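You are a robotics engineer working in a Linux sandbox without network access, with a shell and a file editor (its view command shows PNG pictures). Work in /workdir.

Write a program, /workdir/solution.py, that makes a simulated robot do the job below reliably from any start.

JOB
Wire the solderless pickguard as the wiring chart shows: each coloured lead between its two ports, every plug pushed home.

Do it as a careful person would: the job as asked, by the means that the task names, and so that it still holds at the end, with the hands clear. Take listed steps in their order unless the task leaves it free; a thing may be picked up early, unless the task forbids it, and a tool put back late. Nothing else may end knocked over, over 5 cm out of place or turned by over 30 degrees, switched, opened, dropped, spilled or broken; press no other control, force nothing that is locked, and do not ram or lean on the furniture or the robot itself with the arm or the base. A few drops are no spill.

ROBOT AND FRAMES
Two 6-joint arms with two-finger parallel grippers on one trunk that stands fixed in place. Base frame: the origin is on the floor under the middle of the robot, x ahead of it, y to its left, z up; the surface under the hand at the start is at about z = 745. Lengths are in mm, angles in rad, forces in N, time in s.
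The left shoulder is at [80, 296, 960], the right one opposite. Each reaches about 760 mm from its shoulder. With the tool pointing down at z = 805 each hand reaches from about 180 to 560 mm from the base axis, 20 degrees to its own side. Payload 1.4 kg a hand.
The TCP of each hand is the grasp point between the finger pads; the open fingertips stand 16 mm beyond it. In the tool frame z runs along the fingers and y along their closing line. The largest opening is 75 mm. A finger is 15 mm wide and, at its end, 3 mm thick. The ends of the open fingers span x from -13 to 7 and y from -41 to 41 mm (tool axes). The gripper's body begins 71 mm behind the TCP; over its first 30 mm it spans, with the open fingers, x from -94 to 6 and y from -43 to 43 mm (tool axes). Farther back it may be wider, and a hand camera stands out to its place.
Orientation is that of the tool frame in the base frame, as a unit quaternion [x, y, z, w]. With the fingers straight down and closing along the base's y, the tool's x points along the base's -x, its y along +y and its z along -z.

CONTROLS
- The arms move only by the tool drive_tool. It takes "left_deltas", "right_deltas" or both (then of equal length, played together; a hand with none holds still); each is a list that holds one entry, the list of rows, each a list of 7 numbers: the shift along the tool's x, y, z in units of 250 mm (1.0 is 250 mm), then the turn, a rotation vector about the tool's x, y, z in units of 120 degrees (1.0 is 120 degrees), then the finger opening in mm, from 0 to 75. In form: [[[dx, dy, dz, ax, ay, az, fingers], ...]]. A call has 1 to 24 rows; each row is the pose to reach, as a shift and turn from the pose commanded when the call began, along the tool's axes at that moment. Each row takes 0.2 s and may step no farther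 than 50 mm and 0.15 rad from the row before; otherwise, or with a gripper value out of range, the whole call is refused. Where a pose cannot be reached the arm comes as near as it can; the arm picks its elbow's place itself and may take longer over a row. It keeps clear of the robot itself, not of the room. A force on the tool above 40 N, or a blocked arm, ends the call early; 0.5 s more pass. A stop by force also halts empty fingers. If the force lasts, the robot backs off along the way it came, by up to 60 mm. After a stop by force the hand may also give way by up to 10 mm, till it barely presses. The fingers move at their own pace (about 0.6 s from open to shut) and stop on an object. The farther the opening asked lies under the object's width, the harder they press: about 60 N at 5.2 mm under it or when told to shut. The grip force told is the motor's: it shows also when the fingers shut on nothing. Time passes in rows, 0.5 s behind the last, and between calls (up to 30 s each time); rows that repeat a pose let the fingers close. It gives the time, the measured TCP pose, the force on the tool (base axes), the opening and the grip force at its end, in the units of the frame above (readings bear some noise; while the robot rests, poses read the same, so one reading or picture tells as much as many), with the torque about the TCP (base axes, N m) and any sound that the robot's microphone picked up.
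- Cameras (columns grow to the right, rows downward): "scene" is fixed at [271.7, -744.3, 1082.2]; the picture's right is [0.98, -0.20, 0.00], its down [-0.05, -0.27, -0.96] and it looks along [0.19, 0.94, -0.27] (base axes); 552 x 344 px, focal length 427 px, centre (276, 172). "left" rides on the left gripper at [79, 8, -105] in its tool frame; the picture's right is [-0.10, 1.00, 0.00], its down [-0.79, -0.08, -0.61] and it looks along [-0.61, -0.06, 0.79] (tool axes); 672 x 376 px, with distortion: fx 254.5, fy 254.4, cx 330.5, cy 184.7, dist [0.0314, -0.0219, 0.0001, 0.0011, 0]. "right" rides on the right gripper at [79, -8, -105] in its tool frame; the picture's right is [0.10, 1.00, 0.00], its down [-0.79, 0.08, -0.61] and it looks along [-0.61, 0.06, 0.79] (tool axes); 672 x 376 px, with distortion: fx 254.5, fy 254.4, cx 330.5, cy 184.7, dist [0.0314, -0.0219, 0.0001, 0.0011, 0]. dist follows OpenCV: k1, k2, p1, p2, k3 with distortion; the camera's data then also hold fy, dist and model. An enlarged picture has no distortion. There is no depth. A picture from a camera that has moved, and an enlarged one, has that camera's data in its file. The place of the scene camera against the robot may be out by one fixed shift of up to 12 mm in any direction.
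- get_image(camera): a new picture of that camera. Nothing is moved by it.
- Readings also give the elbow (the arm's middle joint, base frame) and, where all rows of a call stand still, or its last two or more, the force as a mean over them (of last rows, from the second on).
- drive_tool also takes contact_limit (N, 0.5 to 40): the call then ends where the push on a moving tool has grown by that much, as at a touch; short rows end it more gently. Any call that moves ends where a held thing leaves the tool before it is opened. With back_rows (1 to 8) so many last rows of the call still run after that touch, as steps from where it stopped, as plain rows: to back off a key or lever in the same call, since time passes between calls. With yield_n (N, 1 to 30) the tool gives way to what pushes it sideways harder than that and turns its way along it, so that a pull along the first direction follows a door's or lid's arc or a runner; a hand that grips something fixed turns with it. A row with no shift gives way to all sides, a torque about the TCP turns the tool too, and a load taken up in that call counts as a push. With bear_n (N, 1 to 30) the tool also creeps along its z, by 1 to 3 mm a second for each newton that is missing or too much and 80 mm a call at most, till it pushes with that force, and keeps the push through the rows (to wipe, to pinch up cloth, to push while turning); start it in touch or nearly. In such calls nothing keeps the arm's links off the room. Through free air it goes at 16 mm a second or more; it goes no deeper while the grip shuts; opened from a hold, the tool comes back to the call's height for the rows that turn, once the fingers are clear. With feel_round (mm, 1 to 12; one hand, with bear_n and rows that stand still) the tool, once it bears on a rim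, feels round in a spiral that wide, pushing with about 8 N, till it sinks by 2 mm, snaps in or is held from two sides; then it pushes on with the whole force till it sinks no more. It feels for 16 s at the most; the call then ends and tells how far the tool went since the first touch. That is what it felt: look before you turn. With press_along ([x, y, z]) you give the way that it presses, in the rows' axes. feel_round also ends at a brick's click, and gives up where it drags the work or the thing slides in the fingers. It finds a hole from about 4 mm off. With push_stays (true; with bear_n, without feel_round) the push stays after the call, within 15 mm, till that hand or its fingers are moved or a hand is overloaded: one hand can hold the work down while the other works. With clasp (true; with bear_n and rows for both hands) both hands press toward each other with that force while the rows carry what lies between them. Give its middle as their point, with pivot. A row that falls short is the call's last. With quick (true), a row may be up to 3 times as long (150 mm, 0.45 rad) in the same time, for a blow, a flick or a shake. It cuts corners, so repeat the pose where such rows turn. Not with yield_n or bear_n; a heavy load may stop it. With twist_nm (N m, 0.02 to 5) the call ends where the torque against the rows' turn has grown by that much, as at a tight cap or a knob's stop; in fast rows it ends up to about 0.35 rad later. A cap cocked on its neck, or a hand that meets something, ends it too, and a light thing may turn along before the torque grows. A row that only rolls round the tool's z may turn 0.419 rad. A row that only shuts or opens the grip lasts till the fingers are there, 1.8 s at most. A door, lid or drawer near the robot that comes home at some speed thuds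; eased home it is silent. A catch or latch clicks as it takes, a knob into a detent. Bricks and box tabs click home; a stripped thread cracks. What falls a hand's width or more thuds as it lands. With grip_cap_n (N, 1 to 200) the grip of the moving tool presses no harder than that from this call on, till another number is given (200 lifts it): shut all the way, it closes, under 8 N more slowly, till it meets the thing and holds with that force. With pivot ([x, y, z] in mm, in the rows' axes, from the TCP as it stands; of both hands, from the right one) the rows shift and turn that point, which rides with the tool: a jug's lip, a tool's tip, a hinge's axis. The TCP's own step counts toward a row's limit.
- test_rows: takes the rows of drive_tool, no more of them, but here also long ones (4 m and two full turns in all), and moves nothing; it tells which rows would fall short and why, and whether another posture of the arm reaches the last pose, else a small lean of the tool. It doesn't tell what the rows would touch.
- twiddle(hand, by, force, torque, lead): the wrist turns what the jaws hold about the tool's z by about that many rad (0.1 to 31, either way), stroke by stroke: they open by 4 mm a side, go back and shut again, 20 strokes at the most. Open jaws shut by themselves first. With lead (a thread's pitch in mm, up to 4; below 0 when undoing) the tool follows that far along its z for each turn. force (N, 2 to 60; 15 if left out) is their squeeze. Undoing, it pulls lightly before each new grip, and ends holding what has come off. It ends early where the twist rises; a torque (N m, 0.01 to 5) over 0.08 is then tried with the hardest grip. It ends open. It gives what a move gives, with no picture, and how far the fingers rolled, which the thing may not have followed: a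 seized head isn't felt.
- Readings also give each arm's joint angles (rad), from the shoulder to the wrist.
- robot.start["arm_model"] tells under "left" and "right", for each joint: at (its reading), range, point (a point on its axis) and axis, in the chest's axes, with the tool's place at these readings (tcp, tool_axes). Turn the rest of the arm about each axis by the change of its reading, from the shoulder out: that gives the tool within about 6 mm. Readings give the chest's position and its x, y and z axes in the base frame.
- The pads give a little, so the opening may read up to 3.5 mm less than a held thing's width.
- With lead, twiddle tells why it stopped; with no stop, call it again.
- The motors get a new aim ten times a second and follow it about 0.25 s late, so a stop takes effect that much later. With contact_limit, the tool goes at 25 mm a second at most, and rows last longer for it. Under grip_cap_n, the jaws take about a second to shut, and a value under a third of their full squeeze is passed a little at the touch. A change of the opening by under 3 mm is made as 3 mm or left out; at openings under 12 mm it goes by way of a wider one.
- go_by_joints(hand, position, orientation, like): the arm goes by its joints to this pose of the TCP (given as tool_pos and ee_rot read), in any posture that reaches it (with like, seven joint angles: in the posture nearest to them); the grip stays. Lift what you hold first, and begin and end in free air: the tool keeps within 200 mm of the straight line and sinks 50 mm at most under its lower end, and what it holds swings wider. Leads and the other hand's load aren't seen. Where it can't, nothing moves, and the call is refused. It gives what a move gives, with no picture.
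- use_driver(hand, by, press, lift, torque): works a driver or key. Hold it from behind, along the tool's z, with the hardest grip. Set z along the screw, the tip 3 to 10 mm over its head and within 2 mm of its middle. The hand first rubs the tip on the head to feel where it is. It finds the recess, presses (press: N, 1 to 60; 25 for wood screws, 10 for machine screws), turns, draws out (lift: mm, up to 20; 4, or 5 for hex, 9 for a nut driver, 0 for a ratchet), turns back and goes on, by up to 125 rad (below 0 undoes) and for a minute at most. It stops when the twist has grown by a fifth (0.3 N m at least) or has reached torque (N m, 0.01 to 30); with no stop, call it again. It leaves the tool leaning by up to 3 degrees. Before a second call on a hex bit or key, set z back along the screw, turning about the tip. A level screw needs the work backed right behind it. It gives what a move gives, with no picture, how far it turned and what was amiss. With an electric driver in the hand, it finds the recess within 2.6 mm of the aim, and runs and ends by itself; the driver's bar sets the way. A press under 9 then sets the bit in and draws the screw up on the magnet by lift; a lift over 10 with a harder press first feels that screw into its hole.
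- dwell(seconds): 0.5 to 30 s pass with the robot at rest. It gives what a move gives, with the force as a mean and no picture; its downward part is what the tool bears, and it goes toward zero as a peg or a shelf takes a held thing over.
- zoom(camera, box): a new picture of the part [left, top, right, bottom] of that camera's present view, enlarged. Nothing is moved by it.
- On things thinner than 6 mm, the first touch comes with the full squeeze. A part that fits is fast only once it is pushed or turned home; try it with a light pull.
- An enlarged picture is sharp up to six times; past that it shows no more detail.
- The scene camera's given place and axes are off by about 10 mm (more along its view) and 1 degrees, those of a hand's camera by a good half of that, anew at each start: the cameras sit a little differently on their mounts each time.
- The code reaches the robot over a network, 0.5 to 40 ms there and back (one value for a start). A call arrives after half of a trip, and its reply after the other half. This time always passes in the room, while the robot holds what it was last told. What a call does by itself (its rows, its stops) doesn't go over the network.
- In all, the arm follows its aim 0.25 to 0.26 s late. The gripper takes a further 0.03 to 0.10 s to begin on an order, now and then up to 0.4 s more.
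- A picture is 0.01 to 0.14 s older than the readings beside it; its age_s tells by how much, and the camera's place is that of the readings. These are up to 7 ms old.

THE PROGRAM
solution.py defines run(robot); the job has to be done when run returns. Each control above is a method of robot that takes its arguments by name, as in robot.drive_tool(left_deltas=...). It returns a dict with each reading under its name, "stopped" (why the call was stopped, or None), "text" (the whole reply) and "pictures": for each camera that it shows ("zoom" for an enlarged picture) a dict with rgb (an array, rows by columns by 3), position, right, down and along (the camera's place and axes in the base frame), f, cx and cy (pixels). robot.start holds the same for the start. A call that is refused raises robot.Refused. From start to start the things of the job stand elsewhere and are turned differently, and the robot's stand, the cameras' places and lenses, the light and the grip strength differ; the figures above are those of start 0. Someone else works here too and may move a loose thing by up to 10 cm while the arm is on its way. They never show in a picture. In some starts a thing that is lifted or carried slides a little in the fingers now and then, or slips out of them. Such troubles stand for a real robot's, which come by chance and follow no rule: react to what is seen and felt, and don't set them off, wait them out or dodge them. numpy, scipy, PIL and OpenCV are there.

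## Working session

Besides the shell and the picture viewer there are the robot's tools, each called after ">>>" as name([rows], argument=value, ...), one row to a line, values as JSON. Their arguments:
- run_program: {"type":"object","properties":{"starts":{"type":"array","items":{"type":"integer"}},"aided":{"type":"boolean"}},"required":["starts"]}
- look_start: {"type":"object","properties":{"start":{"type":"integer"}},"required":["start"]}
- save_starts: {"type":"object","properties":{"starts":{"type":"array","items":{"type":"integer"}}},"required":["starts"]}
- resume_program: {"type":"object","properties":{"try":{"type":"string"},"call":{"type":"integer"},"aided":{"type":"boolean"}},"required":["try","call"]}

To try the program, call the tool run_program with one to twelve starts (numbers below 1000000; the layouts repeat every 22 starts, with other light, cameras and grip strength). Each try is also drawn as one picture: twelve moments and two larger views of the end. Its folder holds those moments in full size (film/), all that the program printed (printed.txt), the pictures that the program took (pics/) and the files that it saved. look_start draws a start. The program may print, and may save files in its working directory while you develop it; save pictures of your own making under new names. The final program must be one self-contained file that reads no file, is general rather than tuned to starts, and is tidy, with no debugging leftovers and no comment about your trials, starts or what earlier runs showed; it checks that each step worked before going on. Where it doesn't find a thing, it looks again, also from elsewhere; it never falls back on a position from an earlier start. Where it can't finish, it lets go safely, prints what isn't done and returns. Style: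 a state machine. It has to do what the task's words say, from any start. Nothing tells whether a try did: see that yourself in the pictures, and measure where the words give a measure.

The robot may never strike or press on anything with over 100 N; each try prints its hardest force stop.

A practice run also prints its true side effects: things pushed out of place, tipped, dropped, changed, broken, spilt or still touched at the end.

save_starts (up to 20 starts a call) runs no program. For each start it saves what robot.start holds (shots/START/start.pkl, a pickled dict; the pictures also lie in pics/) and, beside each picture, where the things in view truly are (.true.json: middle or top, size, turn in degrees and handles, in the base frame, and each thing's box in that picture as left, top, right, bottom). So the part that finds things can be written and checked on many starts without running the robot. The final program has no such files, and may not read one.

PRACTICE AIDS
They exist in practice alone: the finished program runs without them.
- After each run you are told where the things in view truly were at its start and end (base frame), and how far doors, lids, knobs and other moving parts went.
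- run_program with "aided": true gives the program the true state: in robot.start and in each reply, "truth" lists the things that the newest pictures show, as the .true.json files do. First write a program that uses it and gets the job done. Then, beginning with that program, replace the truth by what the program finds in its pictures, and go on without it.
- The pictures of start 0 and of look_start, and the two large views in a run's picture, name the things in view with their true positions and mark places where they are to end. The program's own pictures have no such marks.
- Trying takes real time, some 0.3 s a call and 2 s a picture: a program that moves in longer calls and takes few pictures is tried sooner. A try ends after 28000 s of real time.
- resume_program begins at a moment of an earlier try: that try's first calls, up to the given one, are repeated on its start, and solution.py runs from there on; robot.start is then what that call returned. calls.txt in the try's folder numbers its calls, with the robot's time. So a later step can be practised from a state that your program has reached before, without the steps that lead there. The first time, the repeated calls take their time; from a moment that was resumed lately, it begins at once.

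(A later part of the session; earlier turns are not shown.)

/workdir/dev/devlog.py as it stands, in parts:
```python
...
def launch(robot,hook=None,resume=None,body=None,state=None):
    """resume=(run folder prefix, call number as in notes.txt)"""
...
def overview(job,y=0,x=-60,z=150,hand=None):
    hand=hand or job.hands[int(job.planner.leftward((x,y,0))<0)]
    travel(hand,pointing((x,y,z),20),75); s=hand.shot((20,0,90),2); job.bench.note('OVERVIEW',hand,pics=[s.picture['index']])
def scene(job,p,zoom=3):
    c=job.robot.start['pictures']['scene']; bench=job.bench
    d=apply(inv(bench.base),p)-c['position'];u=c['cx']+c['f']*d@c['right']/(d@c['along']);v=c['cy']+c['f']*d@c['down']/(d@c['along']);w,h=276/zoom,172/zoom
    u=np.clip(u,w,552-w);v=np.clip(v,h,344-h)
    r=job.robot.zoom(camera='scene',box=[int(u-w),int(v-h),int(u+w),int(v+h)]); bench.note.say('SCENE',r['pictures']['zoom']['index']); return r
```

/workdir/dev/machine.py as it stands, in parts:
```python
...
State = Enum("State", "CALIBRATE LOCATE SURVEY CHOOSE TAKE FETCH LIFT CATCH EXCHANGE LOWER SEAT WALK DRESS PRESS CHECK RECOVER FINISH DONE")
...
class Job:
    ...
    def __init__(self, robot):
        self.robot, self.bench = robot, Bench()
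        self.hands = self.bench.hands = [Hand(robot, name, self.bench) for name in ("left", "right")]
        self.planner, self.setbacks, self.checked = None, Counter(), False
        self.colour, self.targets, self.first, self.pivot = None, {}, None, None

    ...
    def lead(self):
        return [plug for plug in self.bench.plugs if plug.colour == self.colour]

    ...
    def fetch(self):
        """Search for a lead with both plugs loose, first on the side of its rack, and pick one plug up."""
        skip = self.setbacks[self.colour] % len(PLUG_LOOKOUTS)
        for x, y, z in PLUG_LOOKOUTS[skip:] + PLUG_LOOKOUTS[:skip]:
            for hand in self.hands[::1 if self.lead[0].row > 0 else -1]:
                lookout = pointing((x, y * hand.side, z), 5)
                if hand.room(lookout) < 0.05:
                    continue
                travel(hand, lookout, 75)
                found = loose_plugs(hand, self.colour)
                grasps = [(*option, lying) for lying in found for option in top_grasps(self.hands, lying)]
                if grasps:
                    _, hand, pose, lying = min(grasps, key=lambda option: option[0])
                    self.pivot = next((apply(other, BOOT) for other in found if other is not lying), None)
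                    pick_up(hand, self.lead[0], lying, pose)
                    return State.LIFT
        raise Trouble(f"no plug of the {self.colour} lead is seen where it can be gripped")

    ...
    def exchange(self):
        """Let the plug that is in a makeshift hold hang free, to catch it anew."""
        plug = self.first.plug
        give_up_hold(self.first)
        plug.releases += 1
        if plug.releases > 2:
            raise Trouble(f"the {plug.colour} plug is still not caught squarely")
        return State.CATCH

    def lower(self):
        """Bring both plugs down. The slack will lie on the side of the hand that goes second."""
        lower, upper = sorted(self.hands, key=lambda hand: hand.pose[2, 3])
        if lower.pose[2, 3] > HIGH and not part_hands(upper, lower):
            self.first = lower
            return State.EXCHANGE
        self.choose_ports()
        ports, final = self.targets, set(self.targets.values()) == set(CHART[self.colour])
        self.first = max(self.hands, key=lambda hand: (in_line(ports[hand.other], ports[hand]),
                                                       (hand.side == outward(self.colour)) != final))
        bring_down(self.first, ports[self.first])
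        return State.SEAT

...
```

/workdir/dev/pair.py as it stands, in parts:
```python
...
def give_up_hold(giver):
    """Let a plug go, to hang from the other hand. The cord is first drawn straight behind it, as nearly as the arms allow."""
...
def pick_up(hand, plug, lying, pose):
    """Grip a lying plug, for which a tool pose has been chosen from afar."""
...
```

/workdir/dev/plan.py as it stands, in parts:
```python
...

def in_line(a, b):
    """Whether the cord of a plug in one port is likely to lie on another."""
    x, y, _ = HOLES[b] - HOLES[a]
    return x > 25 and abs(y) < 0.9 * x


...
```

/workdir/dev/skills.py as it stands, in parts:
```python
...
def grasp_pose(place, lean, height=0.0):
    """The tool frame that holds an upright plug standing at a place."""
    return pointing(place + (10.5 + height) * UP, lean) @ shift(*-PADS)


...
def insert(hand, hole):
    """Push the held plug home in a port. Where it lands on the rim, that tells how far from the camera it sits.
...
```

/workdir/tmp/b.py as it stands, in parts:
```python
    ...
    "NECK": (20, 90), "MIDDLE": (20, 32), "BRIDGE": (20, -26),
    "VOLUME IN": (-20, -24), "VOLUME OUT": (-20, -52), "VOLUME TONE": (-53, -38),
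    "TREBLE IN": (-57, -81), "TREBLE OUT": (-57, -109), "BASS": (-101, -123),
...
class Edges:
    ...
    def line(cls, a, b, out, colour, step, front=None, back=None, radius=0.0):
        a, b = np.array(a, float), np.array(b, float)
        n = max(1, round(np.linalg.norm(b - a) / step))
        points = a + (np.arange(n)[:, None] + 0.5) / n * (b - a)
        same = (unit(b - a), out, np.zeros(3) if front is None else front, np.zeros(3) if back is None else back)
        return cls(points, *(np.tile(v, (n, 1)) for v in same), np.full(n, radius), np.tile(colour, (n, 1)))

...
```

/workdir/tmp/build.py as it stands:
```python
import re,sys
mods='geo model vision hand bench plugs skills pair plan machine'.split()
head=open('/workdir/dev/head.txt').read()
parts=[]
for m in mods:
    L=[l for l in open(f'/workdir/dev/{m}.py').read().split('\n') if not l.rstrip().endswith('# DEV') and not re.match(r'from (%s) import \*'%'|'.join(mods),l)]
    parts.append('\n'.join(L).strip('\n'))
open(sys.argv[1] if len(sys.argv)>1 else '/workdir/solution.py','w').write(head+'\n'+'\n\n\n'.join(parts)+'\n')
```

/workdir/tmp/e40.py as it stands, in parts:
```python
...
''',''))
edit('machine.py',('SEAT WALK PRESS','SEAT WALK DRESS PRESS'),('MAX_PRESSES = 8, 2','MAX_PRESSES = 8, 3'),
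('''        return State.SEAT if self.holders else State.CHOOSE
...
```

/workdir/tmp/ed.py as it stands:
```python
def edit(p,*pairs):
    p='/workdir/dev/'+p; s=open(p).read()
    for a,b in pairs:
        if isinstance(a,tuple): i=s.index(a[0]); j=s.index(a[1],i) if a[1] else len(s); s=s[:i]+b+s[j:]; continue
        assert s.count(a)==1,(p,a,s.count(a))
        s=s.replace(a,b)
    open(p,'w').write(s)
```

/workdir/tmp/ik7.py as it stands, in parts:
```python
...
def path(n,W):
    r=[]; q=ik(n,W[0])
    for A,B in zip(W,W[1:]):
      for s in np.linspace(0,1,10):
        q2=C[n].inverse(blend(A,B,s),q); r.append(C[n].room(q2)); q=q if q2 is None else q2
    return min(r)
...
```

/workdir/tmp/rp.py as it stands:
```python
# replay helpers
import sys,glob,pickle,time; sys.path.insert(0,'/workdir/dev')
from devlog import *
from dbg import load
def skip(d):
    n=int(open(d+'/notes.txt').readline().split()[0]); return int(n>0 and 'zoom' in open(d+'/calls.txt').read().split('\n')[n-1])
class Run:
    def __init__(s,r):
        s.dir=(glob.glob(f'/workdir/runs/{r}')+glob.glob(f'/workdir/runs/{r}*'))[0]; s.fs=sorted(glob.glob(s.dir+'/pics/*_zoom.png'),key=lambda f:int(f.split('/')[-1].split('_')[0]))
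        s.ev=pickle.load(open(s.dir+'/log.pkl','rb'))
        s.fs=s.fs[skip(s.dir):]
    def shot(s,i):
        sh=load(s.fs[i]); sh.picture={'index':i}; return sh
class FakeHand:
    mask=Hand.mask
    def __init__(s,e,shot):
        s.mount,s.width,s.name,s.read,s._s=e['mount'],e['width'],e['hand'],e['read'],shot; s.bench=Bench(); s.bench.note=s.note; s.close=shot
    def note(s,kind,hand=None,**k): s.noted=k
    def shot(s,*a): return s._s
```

View /workdir/tmp/m.png

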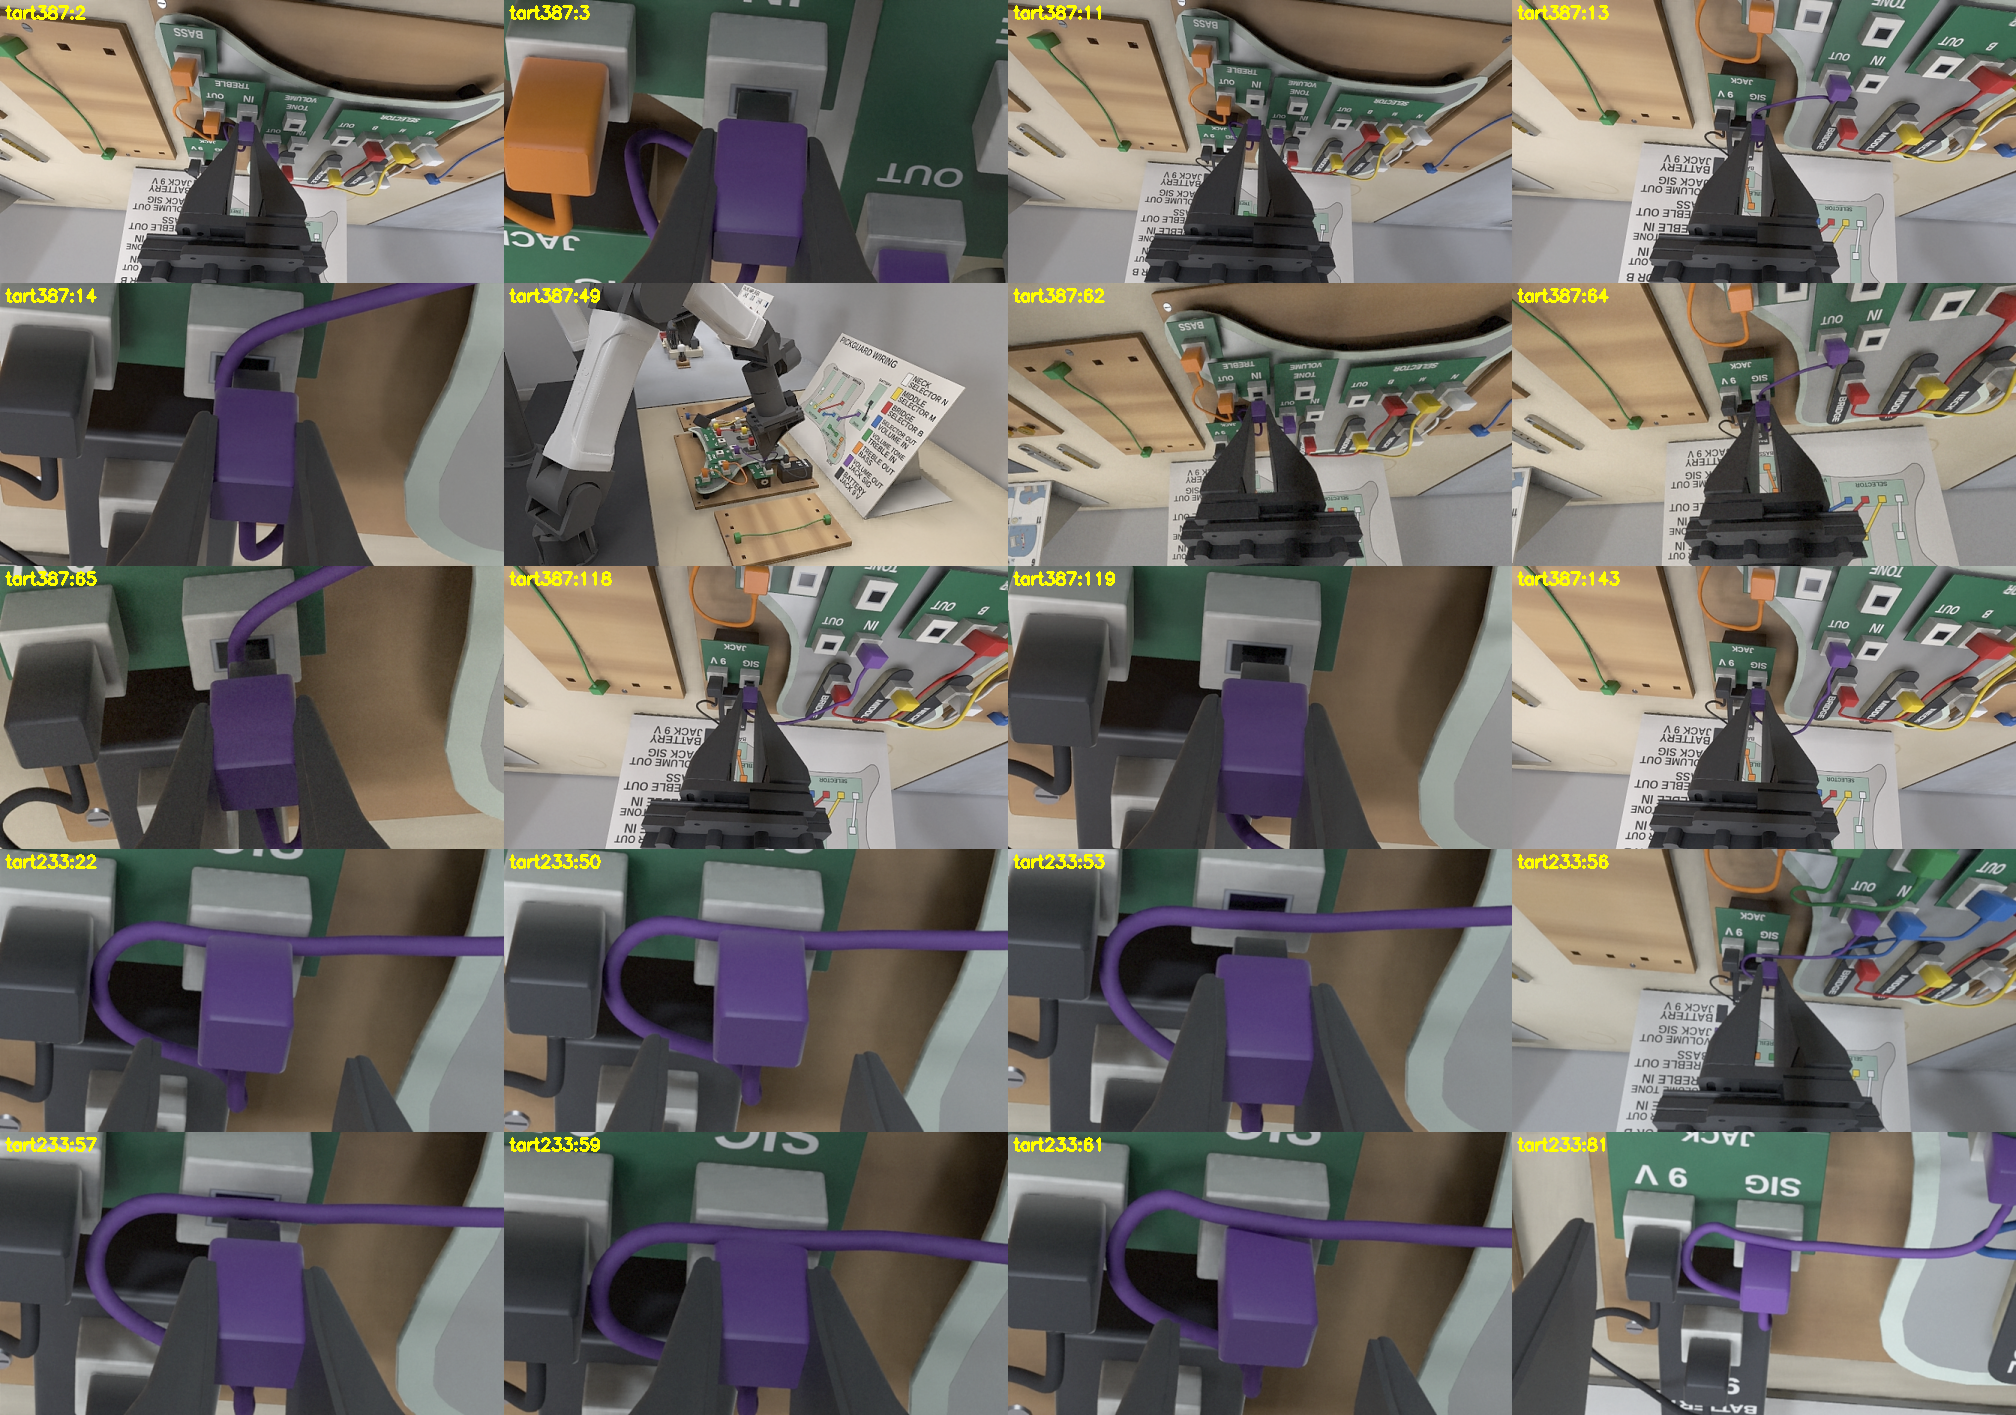

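```bash
cd /workdir/tmp; cat > e1.py <<'E'
import sys; sys.path.insert(0,'/workdir/tmp')
from ed import edit
edit('plan.py',
('''def in_line(a, b):
    """Whether the cord of a plug in one port is likely to lie on another."""
    x, y, _ = HOLES[b] - HOLES[a]
    return x > 25 and abs(y) < 0.9 * x''','''def in_line(a, b, twisted=False):
    """Whether the cord of a plug in one port is likely to lie on another. A twisted cord coils wide of its line."""
    x, y, _ = HOLES[b] - HOLES[a]
    return x > 25 and (twisted or abs(y) < 0.9 * x)'''))
edit('machine.py',
('''        self.planner, self.setbacks, self.checked = None, Counter(), False
''','''        self.planner, self.setbacks, self.twisted, self.checked = None, Counter(), set(), False
'''),
('''                    pick_up(hand, self.lead[0], lying, pose)
''','''                    self.twisted.add(self.colour)
                    pick_up(hand, self.lead[0], lying, pose)
'''),
('''        give_up_hold(self.first)
''','''        self.twisted.add(self.colour)
        give_up_hold(self.first)
'''),
('''(in_line(ports[hand.other], ports[hand]),
''','''(in_line(ports[hand.other], ports[hand], self.colour in self.twisted),
'''))
E
python e1.py; cd /workdir; cat > solution.py <<'E'
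import sys; sys.path.insert(0,'/workdir/dev')
from devlog import *
def hook(kind,job,state):
    if kind=='trouble':
        scene(job,(0,0,200),1.0)
        if sum(job.setbacks.values())>=3: raise StopIteration
    if kind=='state' and state is State.CHOOSE:
        job.planner.order=lambda:['purple']
    if kind=='state' and state is State.FINISH:
        overview(job,y=-60,x=-40,z=170); raise StopIteration
def run(robot): launch(robot,hook)
E
```

```text
(no output)
```

>>> run_program(starts=[233,277,387,255,299,321,343,365,409,211,79,101])

```text
start 233: the program ran to its end; ended at 358 s after 196 calls; force stops 0; side effects: none; picture: runs/044_start233/film.png
truly, at the start (base frame, mm): white lead middle [370.0, 326.0, 759.0]; white plug middle [290.0, 326.0, 758.0], turned 0.0 degrees; white plug middle [450.0, 326.0, 758.0], turned 180.0 degrees; yellow lead middle [370.0, 250.0, 759.0]; yellow plug middle [290.0, 250.0, 758.0], turned 0.0 degrees; yellow plug middle [450.0, 250.0, 758.0], turned 180.0 degrees; red lead middle [370.0, 364.0, 759.0]; red plug middle [290.0, 364.0, 758.0], turned 0.0 degrees; red plug middle [450.0, 364.0, 758.0], turned 180.0 degrees; blue lead middle [370.0, 288.0, 759.0]; blue plug middle [290.0, 288.0, 758.0], turned 0.0 degrees; blue plug middle [450.0, 288.0, 758.0], turned 180.0 degrees; green lead middle [370.0, -236.0, 759.0]; green plug middle [290.0, -236.0, 758.0], turned 0.0 degrees; green plug middle [450.0, -236.0, 758.0], turned 180.0 degrees; orange lead middle [370.0, -160.0, 759.0]
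truly, at the end (base frame, mm): white lead middle [370.0, 326.0, 759.0]; white plug middle [290.0, 326.0, 758.0], turned 0.0 degrees; white plug middle [450.0, 326.0, 758.0], turned 180.0 degrees; yellow lead middle [370.0, 250.0, 759.0]; yellow plug middle [290.0, 250.0, 758.0], turned 0.0 degrees; yellow plug middle [450.0, 250.0, 758.0], turned 180.0 degrees; red lead middle [370.0, 364.0, 759.0]; red plug middle [290.0, 364.0, 758.0], turned 0.0 degrees; red plug middle [450.0, 364.0, 758.0], turned 180.0 degrees; blue lead middle [370.0, 288.0, 759.0]; blue plug middle [290.0, 288.0, 758.0], turned 0.0 degrees; blue plug middle [450.0, 288.0, 758.0], turned 180.0 degrees; green lead middle [370.0, -236.0, 759.0]; green plug middle [290.0, -236.0, 758.0], turned 0.0 degrees; green plug middle [450.0, -236.0, 758.0], turned 180.0 degrees; orange lead middle [370.0, -160.0, 759.0]
the purple plug is not in rack -80 -319
the purple plug is not in rack +80 -319

start 277: the program ran to its end; ended at 372 s after 202 calls; force stops 0; side effects: none; picture: runs/044_start277/film.png
truly, at the start (base frame, mm): white lead middle [370.0, 326.0, 759.0]; white plug middle [290.0, 326.0, 758.0], turned 0.0 degrees; white plug middle [450.0, 326.0, 758.0], turned 180.0 degrees; yellow lead middle [370.0, 250.0, 759.0]; yellow plug middle [290.0, 250.0, 758.0], turned 0.0 degrees; yellow plug middle [450.0, 250.0, 758.0], turned 180.0 degrees; red lead middle [370.0, 364.0, 759.0]; red plug middle [290.0, 364.0, 758.0], turned 0.0 degrees; red plug middle [450.0, 364.0, 758.0], turned 180.0 degrees; blue lead middle [370.0, 288.0, 759.0]; blue plug middle [290.0, 288.0, 758.0], turned 0.0 degrees; blue plug middle [450.0, 288.0, 758.0], turned 180.0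 degrees; green lead middle [370.0, -236.0, 759.0]; green plug middle [290.0, -236.0, 758.0], turned 0.0 degrees; green plug middle [450.0, -236.0, 758.0], turned 180.0 degrees; orange lead middle [370.0, -160.0, 759.0]
truly, at the end (base frame, mm): white lead middle [370.0, 326.0, 759.0]; white plug middle [290.0, 326.0, 758.0], turned 0.0 degrees; white plug middle [450.0, 326.0, 758.0], turned 180.0 degrees; yellow lead middle [370.0, 250.0, 759.0]; yellow plug middle [290.0, 250.0, 758.0], turned 0.0 degrees; yellow plug middle [450.0, 250.0, 758.0], turned 180.0 degrees; red lead middle [370.0, 364.0, 759.0]; red plug middle [290.0, 364.0, 758.0], turned 0.0 degrees; red plug middle [450.0, 364.0, 758.0], turned 180.0 degrees; blue lead middle [370.0, 288.0, 759.0]; blue plug middle [290.0, 288.0, 758.0], turned 0.0 degrees; blue plug middle [450.0, 288.0, 758.0], turned 180.0 degrees; green lead middle [370.0, -236.0, 759.0]; green plug middle [290.0, -236.0, 758.0], turned 0.0 degrees; green plug middle [450.0, -236.0, 758.0], turned 180.0 degrees; orange lead middle [370.0, -160.0, 759.0]
the purple plug is not in rack -80 -319
the purple plug is not in rack +80 -319

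start 387: the program ran to its end; ended at 358 s after 200 calls; force stops 0; side effects: none; picture: runs/044_start387/film.png
truly, at the start (base frame, mm): white lead middle [370.0, 326.0, 759.0]; white plug middle [290.0, 326.0, 758.0], turned 0.0 degrees; white plug middle [450.0, 326.0, 758.0], turned 180.0 degrees; yellow lead middle [370.0, 250.0, 759.0]; yellow plug middle [290.0, 250.0, 758.0], turned 0.0 degrees; yellow plug middle [450.0, 250.0, 758.0], turned 180.0 degrees; red lead middle [370.0, 364.0, 759.0]; red plug middle [290.0, 364.0, 758.0], turned 0.0 degrees; red plug middle [450.0, 364.0, 758.0], turned 180.0 degrees; blue lead middle [370.0, 288.0, 759.0]; blue plug middle [290.0, 288.0, 758.0], turned 0.0 degrees; blue plug middle [450.0, 288.0, 758.0], turned 180.0 degrees; green lead middle [370.0, -236.0, 759.0]; green plug middle [290.0, -236.0, 758.0], turned 0.0 degrees; green plug middle [450.0, -236.0, 758.0], turned 180.0 degrees; orange lead middle [370.0, -160.0, 759.0]
truly, at the end (base frame, mm): white lead middle [370.0, 326.0, 759.0]; white plug middle [290.0, 326.0, 758.0], turned 0.0 degrees; white plug middle [450.0, 326.0, 758.0], turned 180.0 degrees; yellow lead middle [370.0, 250.0, 759.0]; yellow plug middle [290.0, 250.0, 758.0], turned 0.0 degrees; yellow plug middle [450.0, 250.0, 758.0], turned 180.0 degrees; red lead middle [370.0, 364.0, 759.0]; red plug middle [290.0, 364.0, 758.0], turned 0.0 degrees; red plug middle [450.0, 364.0, 758.0], turned 180.0 degrees; blue lead middle [370.0, 288.0, 759.0]; blue plug middle [290.0, 288.0, 758.0], turned 0.0 degrees; blue plug middle [450.0, 288.0, 758.0], turned 180.0 degrees; green lead middle [370.0, -236.0, 759.0]; green plug middle [290.0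, -236.0, 758.0], turned 0.0 degrees; green plug middle [450.0, -236.0, 758.0], turned 180.0 degrees; orange lead middle [370.0, -160.0, 759.0]
the purple plug is not in rack -80 -319
the purple plug is not in rack +80 -319

start 255: the program ran to its end; ended at 367 s after 203 calls; force stops 0; side effects: none; picture: runs/044_start255/film.png
truly, at the start (base frame, mm): white lead middle [370.0, 326.0, 759.0]; white plug middle [290.0, 326.0, 758.0], turned 0.0 degrees; white plug middle [450.0, 326.0, 758.0], turned -180.0 degrees; yellow lead middle [370.0, 250.0, 759.0]; yellow plug middle [290.0, 250.0, 758.0], turned 0.0 degrees; yellow plug middle [450.0, 250.0, 758.0], turned -180.0 degrees; red lead middle [370.0, 364.0, 759.0]; red plug middle [290.0, 364.0, 758.0], turned 0.0 degrees; red plug middle [450.0, 364.0, 758.0], turned -180.0 degrees; blue lead middle [370.0, 288.0, 759.0]; blue plug middle [290.0, 288.0, 758.0], turned 0.0 degrees; blue plug middle [450.0, 288.0, 758.0], turned -180.0 degrees; green lead middle [370.0, -236.0, 759.0]; green plug middle [290.0, -236.0, 758.0], turned 0.0 degrees; green plug middle [450.0, -236.0, 758.0], turned -180.0 degrees; orange lead middle [370.0, -160.0, 759.0]
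truly, at the end (base frame, mm): white lead middle [370.0, 326.0, 759.0]; white plug middle [290.0, 326.0, 758.0], turned 0.0 degrees; white plug middle [450.0, 326.0, 758.0], turned -180.0 degrees; yellow lead middle [370.0, 250.0, 759.0]; yellow plug middle [290.0, 250.0, 758.0], turned 0.0 degrees; yellow plug middle [450.0, 250.0, 758.0], turned -180.0 degrees; red lead middle [370.0, 364.0, 759.0]; red plug middle [290.0, 364.0, 758.0], turned 0.0 degrees; red plug middle [450.0, 364.0, 758.0], turned -180.0 degrees; blue lead middle [370.0, 288.0, 759.0]; blue plug middle [290.0, 288.0, 758.0], turned 0.0 degrees; blue plug middle [450.0, 288.0, 758.0], turned -180.0 degrees; green lead middle [370.0, -236.0, 759.0]; green plug middle [290.0, -236.0, 758.0], turned 0.0 degrees; green plug middle [450.0, -236.0, 758.0], turned -180.0 degrees; orange lead middle [370.0, -160.0, 759.0]
the purple plug is not in rack -80 -319
the purple plug is not in rack +80 -319
CATCH: the purple plug is not found again from close by

start 299: the program ran to its end; ended at 245 s after 150 calls; force stops 0; side effects: none; picture: runs/044_start299/film.png
truly, at the start (base frame, mm): white lead middle [370.0, 326.0, 759.0]; white plug middle [290.0, 326.0, 758.0], turned 0.0 degrees; white plug middle [450.0, 326.0, 758.0], turned 180.0 degrees; yellow lead middle [370.0, 250.0, 759.0]; yellow plug middle [290.0, 250.0, 758.0], turned 0.0 degrees; yellow plug middle [450.0, 250.0, 758.0], turned 180.0 degrees; red lead middle [370.0, 364.0, 759.0]; red plug middle [290.0, 364.0, 758.0], turned 0.0 degrees; red plug middle [450.0, 364.0, 758.0], turned 180.0 degrees; blue lead middle [370.0, 288.0, 759.0]; blue plug middle [290.0, 288.0, 758.0], turned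 0.0 degrees; blue plug middle [450.0, 288.0, 758.0], turned 180.0 degrees; green lead middle [370.0, -236.0, 759.0]; green plug middle [290.0, -236.0, 758.0], turned 0.0 degrees; green plug middle [450.0, -236.0, 758.0], turned 180.0 degrees; orange lead middle [370.0, -160.0, 759.0]
truly, at the end (base frame, mm): white lead middle [370.0, 326.0, 759.0]; white plug middle [290.0, 326.0, 758.0], turned 0.0 degrees; white plug middle [450.0, 326.0, 758.0], turned 180.0 degrees; yellow lead middle [370.0, 250.0, 759.0]; yellow plug middle [290.0, 250.0, 758.0], turned 0.0 degrees; yellow plug middle [450.0, 250.0, 758.0], turned 180.0 degrees; red lead middle [370.0, 364.0, 759.0]; red plug middle [290.0, 364.0, 758.0], turned 0.0 degrees; red plug middle [450.0, 364.0, 758.0], turned 180.0 degrees; blue lead middle [370.0, 288.0, 759.0]; blue plug middle [290.0, 288.0, 758.0], turned 0.0 degrees; blue plug middle [450.0, 288.0, 758.0], turned 180.0 degrees; green lead middle [370.0, -236.0, 759.0]; green plug middle [290.0, -236.0, 758.0], turned 0.0 degrees; green plug middle [450.0, -236.0, 758.0], turned 180.0 degrees; orange lead middle [370.0, -160.0, 759.0]
the purple plug is not in rack -80 -319
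the purple plug is not in rack +80 -319

start 321: the program ran to its end; ended at 257 s after 158 calls; force stops 0; side effects: none; picture: runs/044_start321/film.png
truly, at the start (base frame, mm): white lead middle [370.0, 326.0, 759.0]; white plug middle [290.0, 326.0, 758.0], turned 0.0 degrees; white plug middle [450.0, 326.0, 758.0], turned 180.0 degrees; yellow lead middle [370.0, 250.0, 759.0]; yellow plug middle [290.0, 250.0, 758.0], turned 0.0 degrees; yellow plug middle [450.0, 250.0, 758.0], turned 180.0 degrees; red lead middle [370.0, 364.0, 759.0]; red plug middle [290.0, 364.0, 758.0], turned 0.0 degrees; red plug middle [450.0, 364.0, 758.0], turned 180.0 degrees; blue lead middle [370.0, 288.0, 759.0]; blue plug middle [290.0, 288.0, 758.0], turned 0.0 degrees; blue plug middle [450.0, 288.0, 758.0], turned 180.0 degrees; green lead middle [370.0, -236.0, 759.0]; green plug middle [290.0, -236.0, 758.0], turned 0.0 degrees; green plug middle [450.0, -236.0, 758.0], turned 180.0 degrees; orange lead middle [370.0, -160.0, 759.0]
truly, at the end (base frame, mm): white lead middle [370.0, 326.0, 759.0]; white plug middle [290.0, 326.0, 758.0], turned 0.0 degrees; white plug middle [450.0, 326.0, 758.0], turned 180.0 degrees; yellow lead middle [370.0, 250.0, 759.0]; yellow plug middle [290.0, 250.0, 758.0], turned 0.0 degrees; yellow plug middle [450.0, 250.0, 758.0], turned 180.0 degrees; red lead middle [370.0, 364.0, 759.0]; red plug middle [290.0, 364.0, 758.0], turned 0.0 degrees; red plug middle [450.0, 364.0, 758.0], turned 180.0 degrees; blue lead middle [370.0, 288.0, 759.0]; blue plug middle [290.0, 288.0, 758.0], turned 0.0 degrees; blue plug middle [450.0, 288.0, 758.0], turned 180.0 degrees; green lead middle [370.0,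 -236.0, 759.0]; green plug middle [290.0, -236.0, 758.0], turned 0.0 degrees; green plug middle [450.0, -236.0, 758.0], turned 180.0 degrees; orange lead middle [370.0, -160.0, 759.0]
the purple plug is not in rack -80 -319
the purple plug is not in rack +80 -319

start 343: the program ran to its end; ended at 248 s after 151 calls; force stops 0; side effects: none; picture: runs/044_start343/film.png
truly, at the start (base frame, mm): white lead middle [370.0, 326.0, 759.0]; white plug middle [290.0, 326.0, 758.0], turned 0.0 degrees; white plug middle [450.0, 326.0, 758.0], turned -180.0 degrees; yellow lead middle [370.0, 250.0, 759.0]; yellow plug middle [290.0, 250.0, 758.0], turned 0.0 degrees; yellow plug middle [450.0, 250.0, 758.0], turned -180.0 degrees; red lead middle [370.0, 364.0, 759.0]; red plug middle [290.0, 364.0, 758.0], turned 0.0 degrees; red plug middle [450.0, 364.0, 758.0], turned -180.0 degrees; blue lead middle [370.0, 288.0, 759.0]; blue plug middle [290.0, 288.0, 758.0], turned 0.0 degrees; blue plug middle [450.0, 288.0, 758.0], turned -180.0 degrees; green lead middle [370.0, -236.0, 759.0]; green plug middle [290.0, -236.0, 758.0], turned 0.0 degrees; green plug middle [450.0, -236.0, 758.0], turned -180.0 degrees; orange lead middle [370.0, -160.0, 759.0]
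truly, at the end (base frame, mm): white lead middle [370.0, 326.0, 759.0]; white plug middle [290.0, 326.0, 758.0], turned 0.0 degrees; white plug middle [450.0, 326.0, 758.0], turned -180.0 degrees; yellow lead middle [370.0, 250.0, 759.0]; yellow plug middle [290.0, 250.0, 758.0], turned 0.0 degrees; yellow plug middle [450.0, 250.0, 758.0], turned -180.0 degrees; red lead middle [370.0, 364.0, 759.0]; red plug middle [290.0, 364.0, 758.0], turned 0.0 degrees; red plug middle [450.0, 364.0, 758.0], turned -180.0 degrees; blue lead middle [370.0, 288.0, 759.0]; blue plug middle [290.0, 288.0, 758.0], turned 0.0 degrees; blue plug middle [450.0, 288.0, 758.0], turned -180.0 degrees; green lead middle [370.0, -236.0, 759.0]; green plug middle [290.0, -236.0, 758.0], turned 0.0 degrees; green plug middle [450.0, -236.0, 758.0], turned -180.0 degrees; orange lead middle [370.0, -160.0, 759.0]
the purple plug is not in rack -80 -319
the purple plug is not in rack +80 -319

start 365: the program ran to its end; ended at 253 s after 151 calls; force stops 0; side effects: none; picture: runs/044_start365/film.png
truly, at the start (base frame, mm): white lead middle [370.0, 326.0, 759.0]; white plug middle [290.0, 326.0, 758.0], turned 0.0 degrees; white plug middle [450.0, 326.0, 758.0], turned -180.0 degrees; yellow lead middle [370.0, 250.0, 759.0]; yellow plug middle [290.0, 250.0, 758.0], turned 0.0 degrees; yellow plug middle [450.0, 250.0, 758.0], turned -180.0 degrees; red lead middle [370.0, 364.0, 759.0]; red plug middle [290.0, 364.0, 758.0], turned 0.0 degrees; red plug middle [450.0, 364.0, 758.0], turned -180.0 degrees; blue lead middle [370.0, 288.0, 759.0]; blue plug middle [290.0, 288.0, 758.0], turned 0.0 degrees; blue plug middle [450.0, 288.0, 758.0],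 turned -180.0 degrees; green lead middle [370.0, -236.0, 759.0]; green plug middle [290.0, -236.0, 758.0], turned 0.0 degrees; green plug middle [450.0, -236.0, 758.0], turned -180.0 degrees; orange lead middle [370.0, -160.0, 759.0]
truly, at the end (base frame, mm): white lead middle [370.0, 326.0, 759.0]; white plug middle [290.0, 326.0, 758.0], turned 0.0 degrees; white plug middle [450.0, 326.0, 758.0], turned -180.0 degrees; yellow lead middle [370.0, 250.0, 759.0]; yellow plug middle [290.0, 250.0, 758.0], turned 0.0 degrees; yellow plug middle [450.0, 250.0, 758.0], turned -180.0 degrees; red lead middle [370.0, 364.0, 759.0]; red plug middle [290.0, 364.0, 758.0], turned 0.0 degrees; red plug middle [450.0, 364.0, 758.0], turned -180.0 degrees; blue lead middle [370.0, 288.0, 759.0]; blue plug middle [290.0, 288.0, 758.0], turned 0.0 degrees; blue plug middle [450.0, 288.0, 758.0], turned -180.0 degrees; green lead middle [370.0, -236.0, 759.0]; green plug middle [290.0, -236.0, 758.0], turned 0.0 degrees; green plug middle [450.0, -236.0, 758.0], turned -180.0 degrees; orange lead middle [370.0, -160.0, 759.0]
the purple plug is not in rack -80 -319
the purple plug is not in rack +80 -319

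start 409: the program ran to its end; ended at 248 s after 151 calls; force stops 0; side effects: none; picture: runs/044_start409/film.png
truly, at the start (base frame, mm): white lead middle [370.0, 326.0, 759.0]; white plug middle [290.0, 326.0, 758.0], turned 0.0 degrees; white plug middle [450.0, 326.0, 758.0], turned 180.0 degrees; yellow lead middle [370.0, 250.0, 759.0]; yellow plug middle [290.0, 250.0, 758.0], turned 0.0 degrees; yellow plug middle [450.0, 250.0, 758.0], turned 180.0 degrees; red lead middle [370.0, 364.0, 759.0]; red plug middle [290.0, 364.0, 758.0], turned 0.0 degrees; red plug middle [450.0, 364.0, 758.0], turned 180.0 degrees; blue lead middle [370.0, 288.0, 759.0]; blue plug middle [290.0, 288.0, 758.0], turned 0.0 degrees; blue plug middle [450.0, 288.0, 758.0], turned 180.0 degrees; green lead middle [370.0, -236.0, 759.0]; green plug middle [290.0, -236.0, 758.0], turned 0.0 degrees; green plug middle [450.0, -236.0, 758.0], turned 180.0 degrees; orange lead middle [370.0, -160.0, 759.0]
truly, at the end (base frame, mm): white lead middle [370.0, 326.0, 759.0]; white plug middle [290.0, 326.0, 758.0], turned 0.0 degrees; white plug middle [450.0, 326.0, 758.0], turned 180.0 degrees; yellow lead middle [370.0, 250.0, 759.0]; yellow plug middle [290.0, 250.0, 758.0], turned 0.0 degrees; yellow plug middle [450.0, 250.0, 758.0], turned 180.0 degrees; red lead middle [370.0, 364.0, 759.0]; red plug middle [290.0, 364.0, 758.0], turned 0.0 degrees; red plug middle [450.0, 364.0, 758.0], turned 180.0 degrees; blue lead middle [370.0, 288.0, 759.0]; blue plug middle [290.0, 288.0, 758.0], turned 0.0 degrees; blue plug middle [450.0, 288.0, 758.0], turned 180.0 degrees; green lead middle [370.0, -236.0, 759.0]; green plug middle [290.0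, -236.0, 758.0], turned 0.0 degrees; green plug middle [450.0, -236.0, 758.0], turned 180.0 degrees; orange lead middle [370.0, -160.0, 759.0]
the purple plug is not in rack -80 -319
the purple plug is not in rack +80 -319

start 211: the program ran to its end; ended at 475 s after 235 calls; force stops 0; side effects: none; picture: runs/044_start211/film.png
truly, at the start (base frame, mm): white lead middle [370.0, 326.0, 759.0]; white plug middle [290.0, 326.0, 758.0], turned 0.0 degrees; white plug middle [450.0, 326.0, 758.0], turned 180.0 degrees; yellow lead middle [370.0, 250.0, 759.0]; yellow plug middle [290.0, 250.0, 758.0], turned 0.0 degrees; yellow plug middle [450.0, 250.0, 758.0], turned 180.0 degrees; red lead middle [370.0, 364.0, 759.0]; red plug middle [290.0, 364.0, 758.0], turned 0.0 degrees; red plug middle [450.0, 364.0, 758.0], turned 180.0 degrees; blue lead middle [370.0, 288.0, 759.0]; blue plug middle [290.0, 288.0, 758.0], turned 0.0 degrees; blue plug middle [450.0, 288.0, 758.0], turned 180.0 degrees; green lead middle [370.0, -236.0, 759.0]; green plug middle [290.0, -236.0, 758.0], turned 0.0 degrees; green plug middle [450.0, -236.0, 758.0], turned 180.0 degrees; orange lead middle [370.0, -160.0, 759.0]
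truly, at the end (base frame, mm): white lead middle [370.0, 326.0, 759.0]; white plug middle [290.0, 326.0, 758.0], turned 0.0 degrees; white plug middle [450.0, 326.0, 758.0], turned 180.0 degrees; yellow lead middle [370.0, 250.0, 759.0]; yellow plug middle [290.0, 250.0, 758.0], turned 0.0 degrees; yellow plug middle [450.0, 250.0, 758.0], turned 180.0 degrees; red lead middle [370.0, 364.0, 759.0]; red plug middle [290.0, 364.0, 758.0], turned 0.0 degrees; red plug middle [450.0, 364.0, 758.0], turned 180.0 degrees; blue lead middle [370.0, 288.0, 759.0]; blue plug middle [290.0, 288.0, 758.0], turned 0.0 degrees; blue plug middle [450.0, 288.0, 758.0], turned 180.0 degrees; green lead middle [370.0, -236.0, 759.0]; green plug middle [290.0, -236.0, 758.0], turned 0.0 degrees; green plug middle [450.0, -236.0, 758.0], turned 180.0 degrees; orange lead middle [370.0, -160.0, 759.0]
the purple plug is not in rack -80 -319
the purple plug is not in rack +80 -319
EXCHANGE: the purple plug is still not caught squarely

start 79: the program ran to its end; ended at 259 s after 155 calls; force stops 0; side effects: none; picture: runs/044_start79/film.png
truly, at the start (base frame, mm): white lead middle [370.0, 326.0, 759.0]; white plug middle [290.0, 326.0, 758.0], turned 0.0 degrees; white plug middle [450.0, 326.0, 758.0], turned 180.0 degrees; yellow lead middle [370.0, 250.0, 759.0]; yellow plug middle [290.0, 250.0, 758.0], turned 0.0 degrees; yellow plug middle [450.0, 250.0, 758.0], turned 180.0 degrees; red lead middle [370.0, 364.0, 759.0]; red plug middle [290.0, 364.0, 758.0], turned 0.0 degrees; red plug middle [450.0, 364.0, 758.0], turned 180.0 degrees; blue lead middle [370.0, 288.0, 759.0]; blue plug middle [290.0, 288.0, 758.0], turned 0.0 degrees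; blue plug middle [450.0, 288.0, 758.0], turned 180.0 degrees; green lead middle [370.0, -236.0, 759.0]; green plug middle [290.0, -236.0, 758.0], turned 0.0 degrees; green plug middle [450.0, -236.0, 758.0], turned 180.0 degrees; orange lead middle [370.0, -160.0, 759.0]
truly, at the end (base frame, mm): white lead middle [370.0, 326.0, 759.0]; white plug middle [290.0, 326.0, 758.0], turned 0.0 degrees; white plug middle [450.0, 326.0, 758.0], turned 180.0 degrees; yellow lead middle [370.0, 250.0, 759.0]; yellow plug middle [290.0, 250.0, 758.0], turned 0.0 degrees; yellow plug middle [450.0, 250.0, 758.0], turned 180.0 degrees; red lead middle [370.0, 364.0, 759.0]; red plug middle [290.0, 364.0, 758.0], turned 0.0 degrees; red plug middle [450.0, 364.0, 758.0], turned 180.0 degrees; blue lead middle [370.0, 288.0, 759.0]; blue plug middle [290.0, 288.0, 758.0], turned 0.0 degrees; blue plug middle [450.0, 288.0, 758.0], turned 180.0 degrees; green lead middle [370.0, -236.0, 759.0]; green plug middle [290.0, -236.0, 758.0], turned 0.0 degrees; green plug middle [450.0, -236.0, 758.0], turned 180.0 degrees; orange lead middle [370.0, -160.0, 759.0]
the purple plug is not in rack -80 -319
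the purple plug is not in rack +80 -319

start 101: the program ran to its end; ended at 251 s after 150 calls; force stops 0; side effects: none; picture: runs/044_start101/film.png
truly, at the start (base frame, mm): white lead middle [370.0, 326.0, 759.0]; white plug middle [290.0, 326.0, 758.0], turned 0.0 degrees; white plug middle [450.0, 326.0, 758.0], turned 180.0 degrees; yellow lead middle [370.0, 250.0, 759.0]; yellow plug middle [290.0, 250.0, 758.0], turned 0.0 degrees; yellow plug middle [450.0, 250.0, 758.0], turned 180.0 degrees; red lead middle [370.0, 364.0, 759.0]; red plug middle [290.0, 364.0, 758.0], turned 0.0 degrees; red plug middle [450.0, 364.0, 758.0], turned 180.0 degrees; blue lead middle [370.0, 288.0, 759.0]; blue plug middle [290.0, 288.0, 758.0], turned 0.0 degrees; blue plug middle [450.0, 288.0, 758.0], turned 180.0 degrees; green lead middle [370.0, -236.0, 759.0]; green plug middle [290.0, -236.0, 758.0], turned 0.0 degrees; green plug middle [450.0, -236.0, 758.0], turned 180.0 degrees; orange lead middle [370.0, -160.0, 759.0]
truly, at the end (base frame, mm): white lead middle [370.0, 326.0, 759.0]; white plug middle [290.0, 326.0, 758.0], turned 0.0 degrees; white plug middle [450.0, 326.0, 758.0], turned 180.0 degrees; yellow lead middle [370.0, 250.0, 759.0]; yellow plug middle [290.0, 250.0, 758.0], turned 0.0 degrees; yellow plug middle [450.0, 250.0, 758.0], turned 180.0 degrees; red lead middle [370.0, 364.0, 759.0]; red plug middle [290.0, 364.0, 758.0], turned 0.0 degrees; red plug middle [450.0, 364.0, 758.0], turned 180.0 degrees; blue lead middle [370.0, 288.0, 759.0]; blue plug middle [290.0, 288.0, 758.0], turned 0.0 degrees; blue plug middle [450.0, 288.0, 758.0], turned 180.0 degrees; green lead middle [370.0,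 -236.0, 759.0]; green plug middle [290.0, -236.0, 758.0], turned 0.0 degrees; green plug middle [450.0, -236.0, 758.0], turned 180.0 degrees; orange lead middle [370.0, -160.0, 759.0]
the purple plug is not in rack -80 -319
the purple plug is not in rack +80 -319
```

```bash
cd /workdir/tmp; cat > q4.py <<'E'
import os
from rp import *
ims=[]
for d in sorted(glob.glob(f'/workdir/runs/044_start*')):
    R=Run(os.path.basename(d)); st=int(d.split('start')[1]); row=[]
    for port in ('JACK SIG','VOLUME OUT'):
        ev=[a for a,b in zip(R.ev,R.ev[1:]) if a['kind']=='held' and b['kind']=='line' and np.linalg.norm((a['pose']@a['hold'])[:2,3]-HOLES[port][:2])<6]
        s=R.shot(ev[0]['pics'][0]); row.append(cv2.resize(s.rgb[:,:,::-1],(336,189),interpolation=cv2.INTER_AREA)[:,55:280])
    s=R.shot([e for e in R.ev if e['kind']=='OVERVIEW'][-1]['pics'][0]); row.append(cv2.resize(s.rgb[:,:,::-1],(504,283),interpolation=cv2.INTER_AREA)[20:209,130:350])
    im=(255*(np.hstack(row)/255.)**.7).astype(np.uint8); cv2.putText(im,str(st),(3,14),0,.5,(0,255,255),2); ims.append(im)
    print(st,[np.round(e['nose'],1) for e in R.ev if e['kind']=='sunk'],[round(e['frame'][2,3],1) for e in R.ev if e['kind']=='standing' and e['plug'][2] in PORTS])
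cv2.imwrite('/workdir/tmp/m.png',np.vstack([np.hstack(ims[k:k+3]) for k in range(0,len(ims),3)]))
E
python q4.py
```

```text
101 [array([ 0.2,  0.1, -7.4]), array([ 0.6, -0.1, -7.5])] [np.float64(55.8), np.float64(57.1)]
211 [array([ 0.5,  0. , -8. ]), array([-0.2, -0.2, -7.4])] [np.float64(55.7), np.float64(56.9)]
233 [array([-0. ,  0.1, -7.2]), array([-0.2, -0.2, -7.4])] [np.float64(55.9), np.float64(56.9)]
255 [array([ 0.1,  0.1, -7.5]), array([-0.1, -0.2, -7.6])] [np.float64(55.9), np.float64(56.9)]
277 [array([ 0.9,  0.1, -7.5]), array([ 0.1, -0.1, -7.5])] [np.float64(55.9), np.float64(56.9)]
299 [array([ 0.3,  0.1, -7.7]), array([ 0.1, -0. , -7.5])] [np.float64(55.9), np.float64(57.1)]
321 [array([-0.4,  0.1, -6.7]), array([-0. , -0.1, -7.3])] [np.float64(55.9), np.float64(57.0)]
343 [array([ 0.4,  0.1, -7.5]), array([ 0.3, -0.2, -7.6])] [np.float64(55.9), np.float64(57.2)]
365 [array([ 0. ,  0.1, -7.4]), array([ 0.5, -0. , -7.4])] [np.float64(57.1), np.float64(57.3)]
387 [array([ 0.2,  0.1, -7.4]), array([ 0.3, -0.1, -7.6])] [np.float64(55.9), np.float64(57.0)]
409 [array([-0. , -0.1, -7.2]), array([ 0.6, -0.1, -7.6])] [np.float64(56.0), np.float64(56.9)]
79 [array([ 0.3, -0.1, -7.3]), array([ 0.5, -0.1, -7.5])] [np.float64(55.6), np.float64(57.1)]
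```

View /workdir/tmp/m.png

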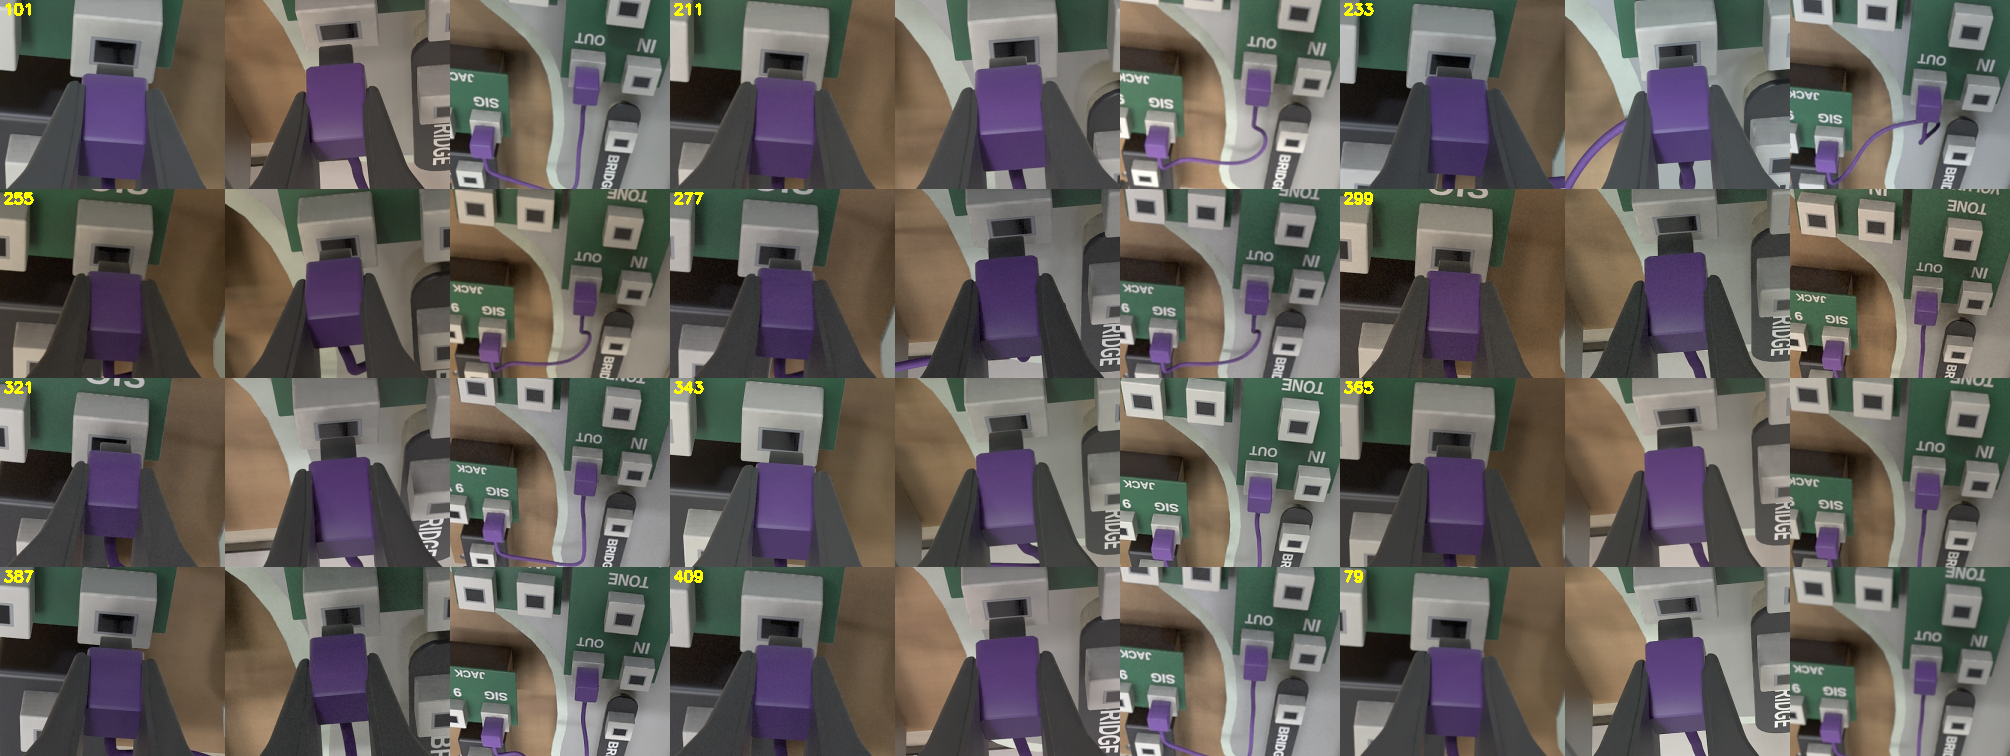

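```bash
cd /workdir/tmp; cp -r ../dev ../old/dev_044; python gv2.py "VOLUME IN,BRIDGE" 041; cd ..; python tmp/build.py tmp/clean.py; python tmp/lint.py tmp/clean.py; wc tmp/clean.py
```

```text
unused local name genexpr
unused local colour box
unused local step box
unused local opening hand_points
unused local side loose_plug
unused local image slopes
unused local self sample
unused local start rows_through
unused local aim rows_through
unused local trouble go_together
unused local back creep
unused local eye lambda
unused local information fit_board
unused local u board_candidates
unused local v board_candidates
unused local camera white_of
unused local inside read_racks
unused local hand read_racks
unused local rows read_racks
unused local spread sight_standing
unused local corners sight_held
unused local outward plug_looks
unused local gx feature_maps
unused local gy feature_maps
unused local excess slackened
unused local hand slackened
unused local sign slackened
unused local dice glide
unused local tilt carry
unused local hanging stances
unused local place poses_to_point
unused local least poses_to_point
unused local self walks
unused local taken walks
unused local self ports_for
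unused local limit ports_for
unused local left first_ports
unused local right first_ports
unused local staying choose_ports
unused local lean calibrate
unused local x locate
unused local y locate
unused local z locate
unused local x survey
unused local y survey
unused local z survey
unused top {'run'}
dups set()
unused attrs set()
unused methods {'survey', 'exchange', 'catch', 'walk', 'check', 'finish', 'press', 'choose', 'locate', 'lift', 'seat', 'dress', 'recover', 'fetch'}
long [(573, 131), (1004, 134), (1235, 132), (1939, 140)]
  2236  14128 109221 tmp/clean.py
```

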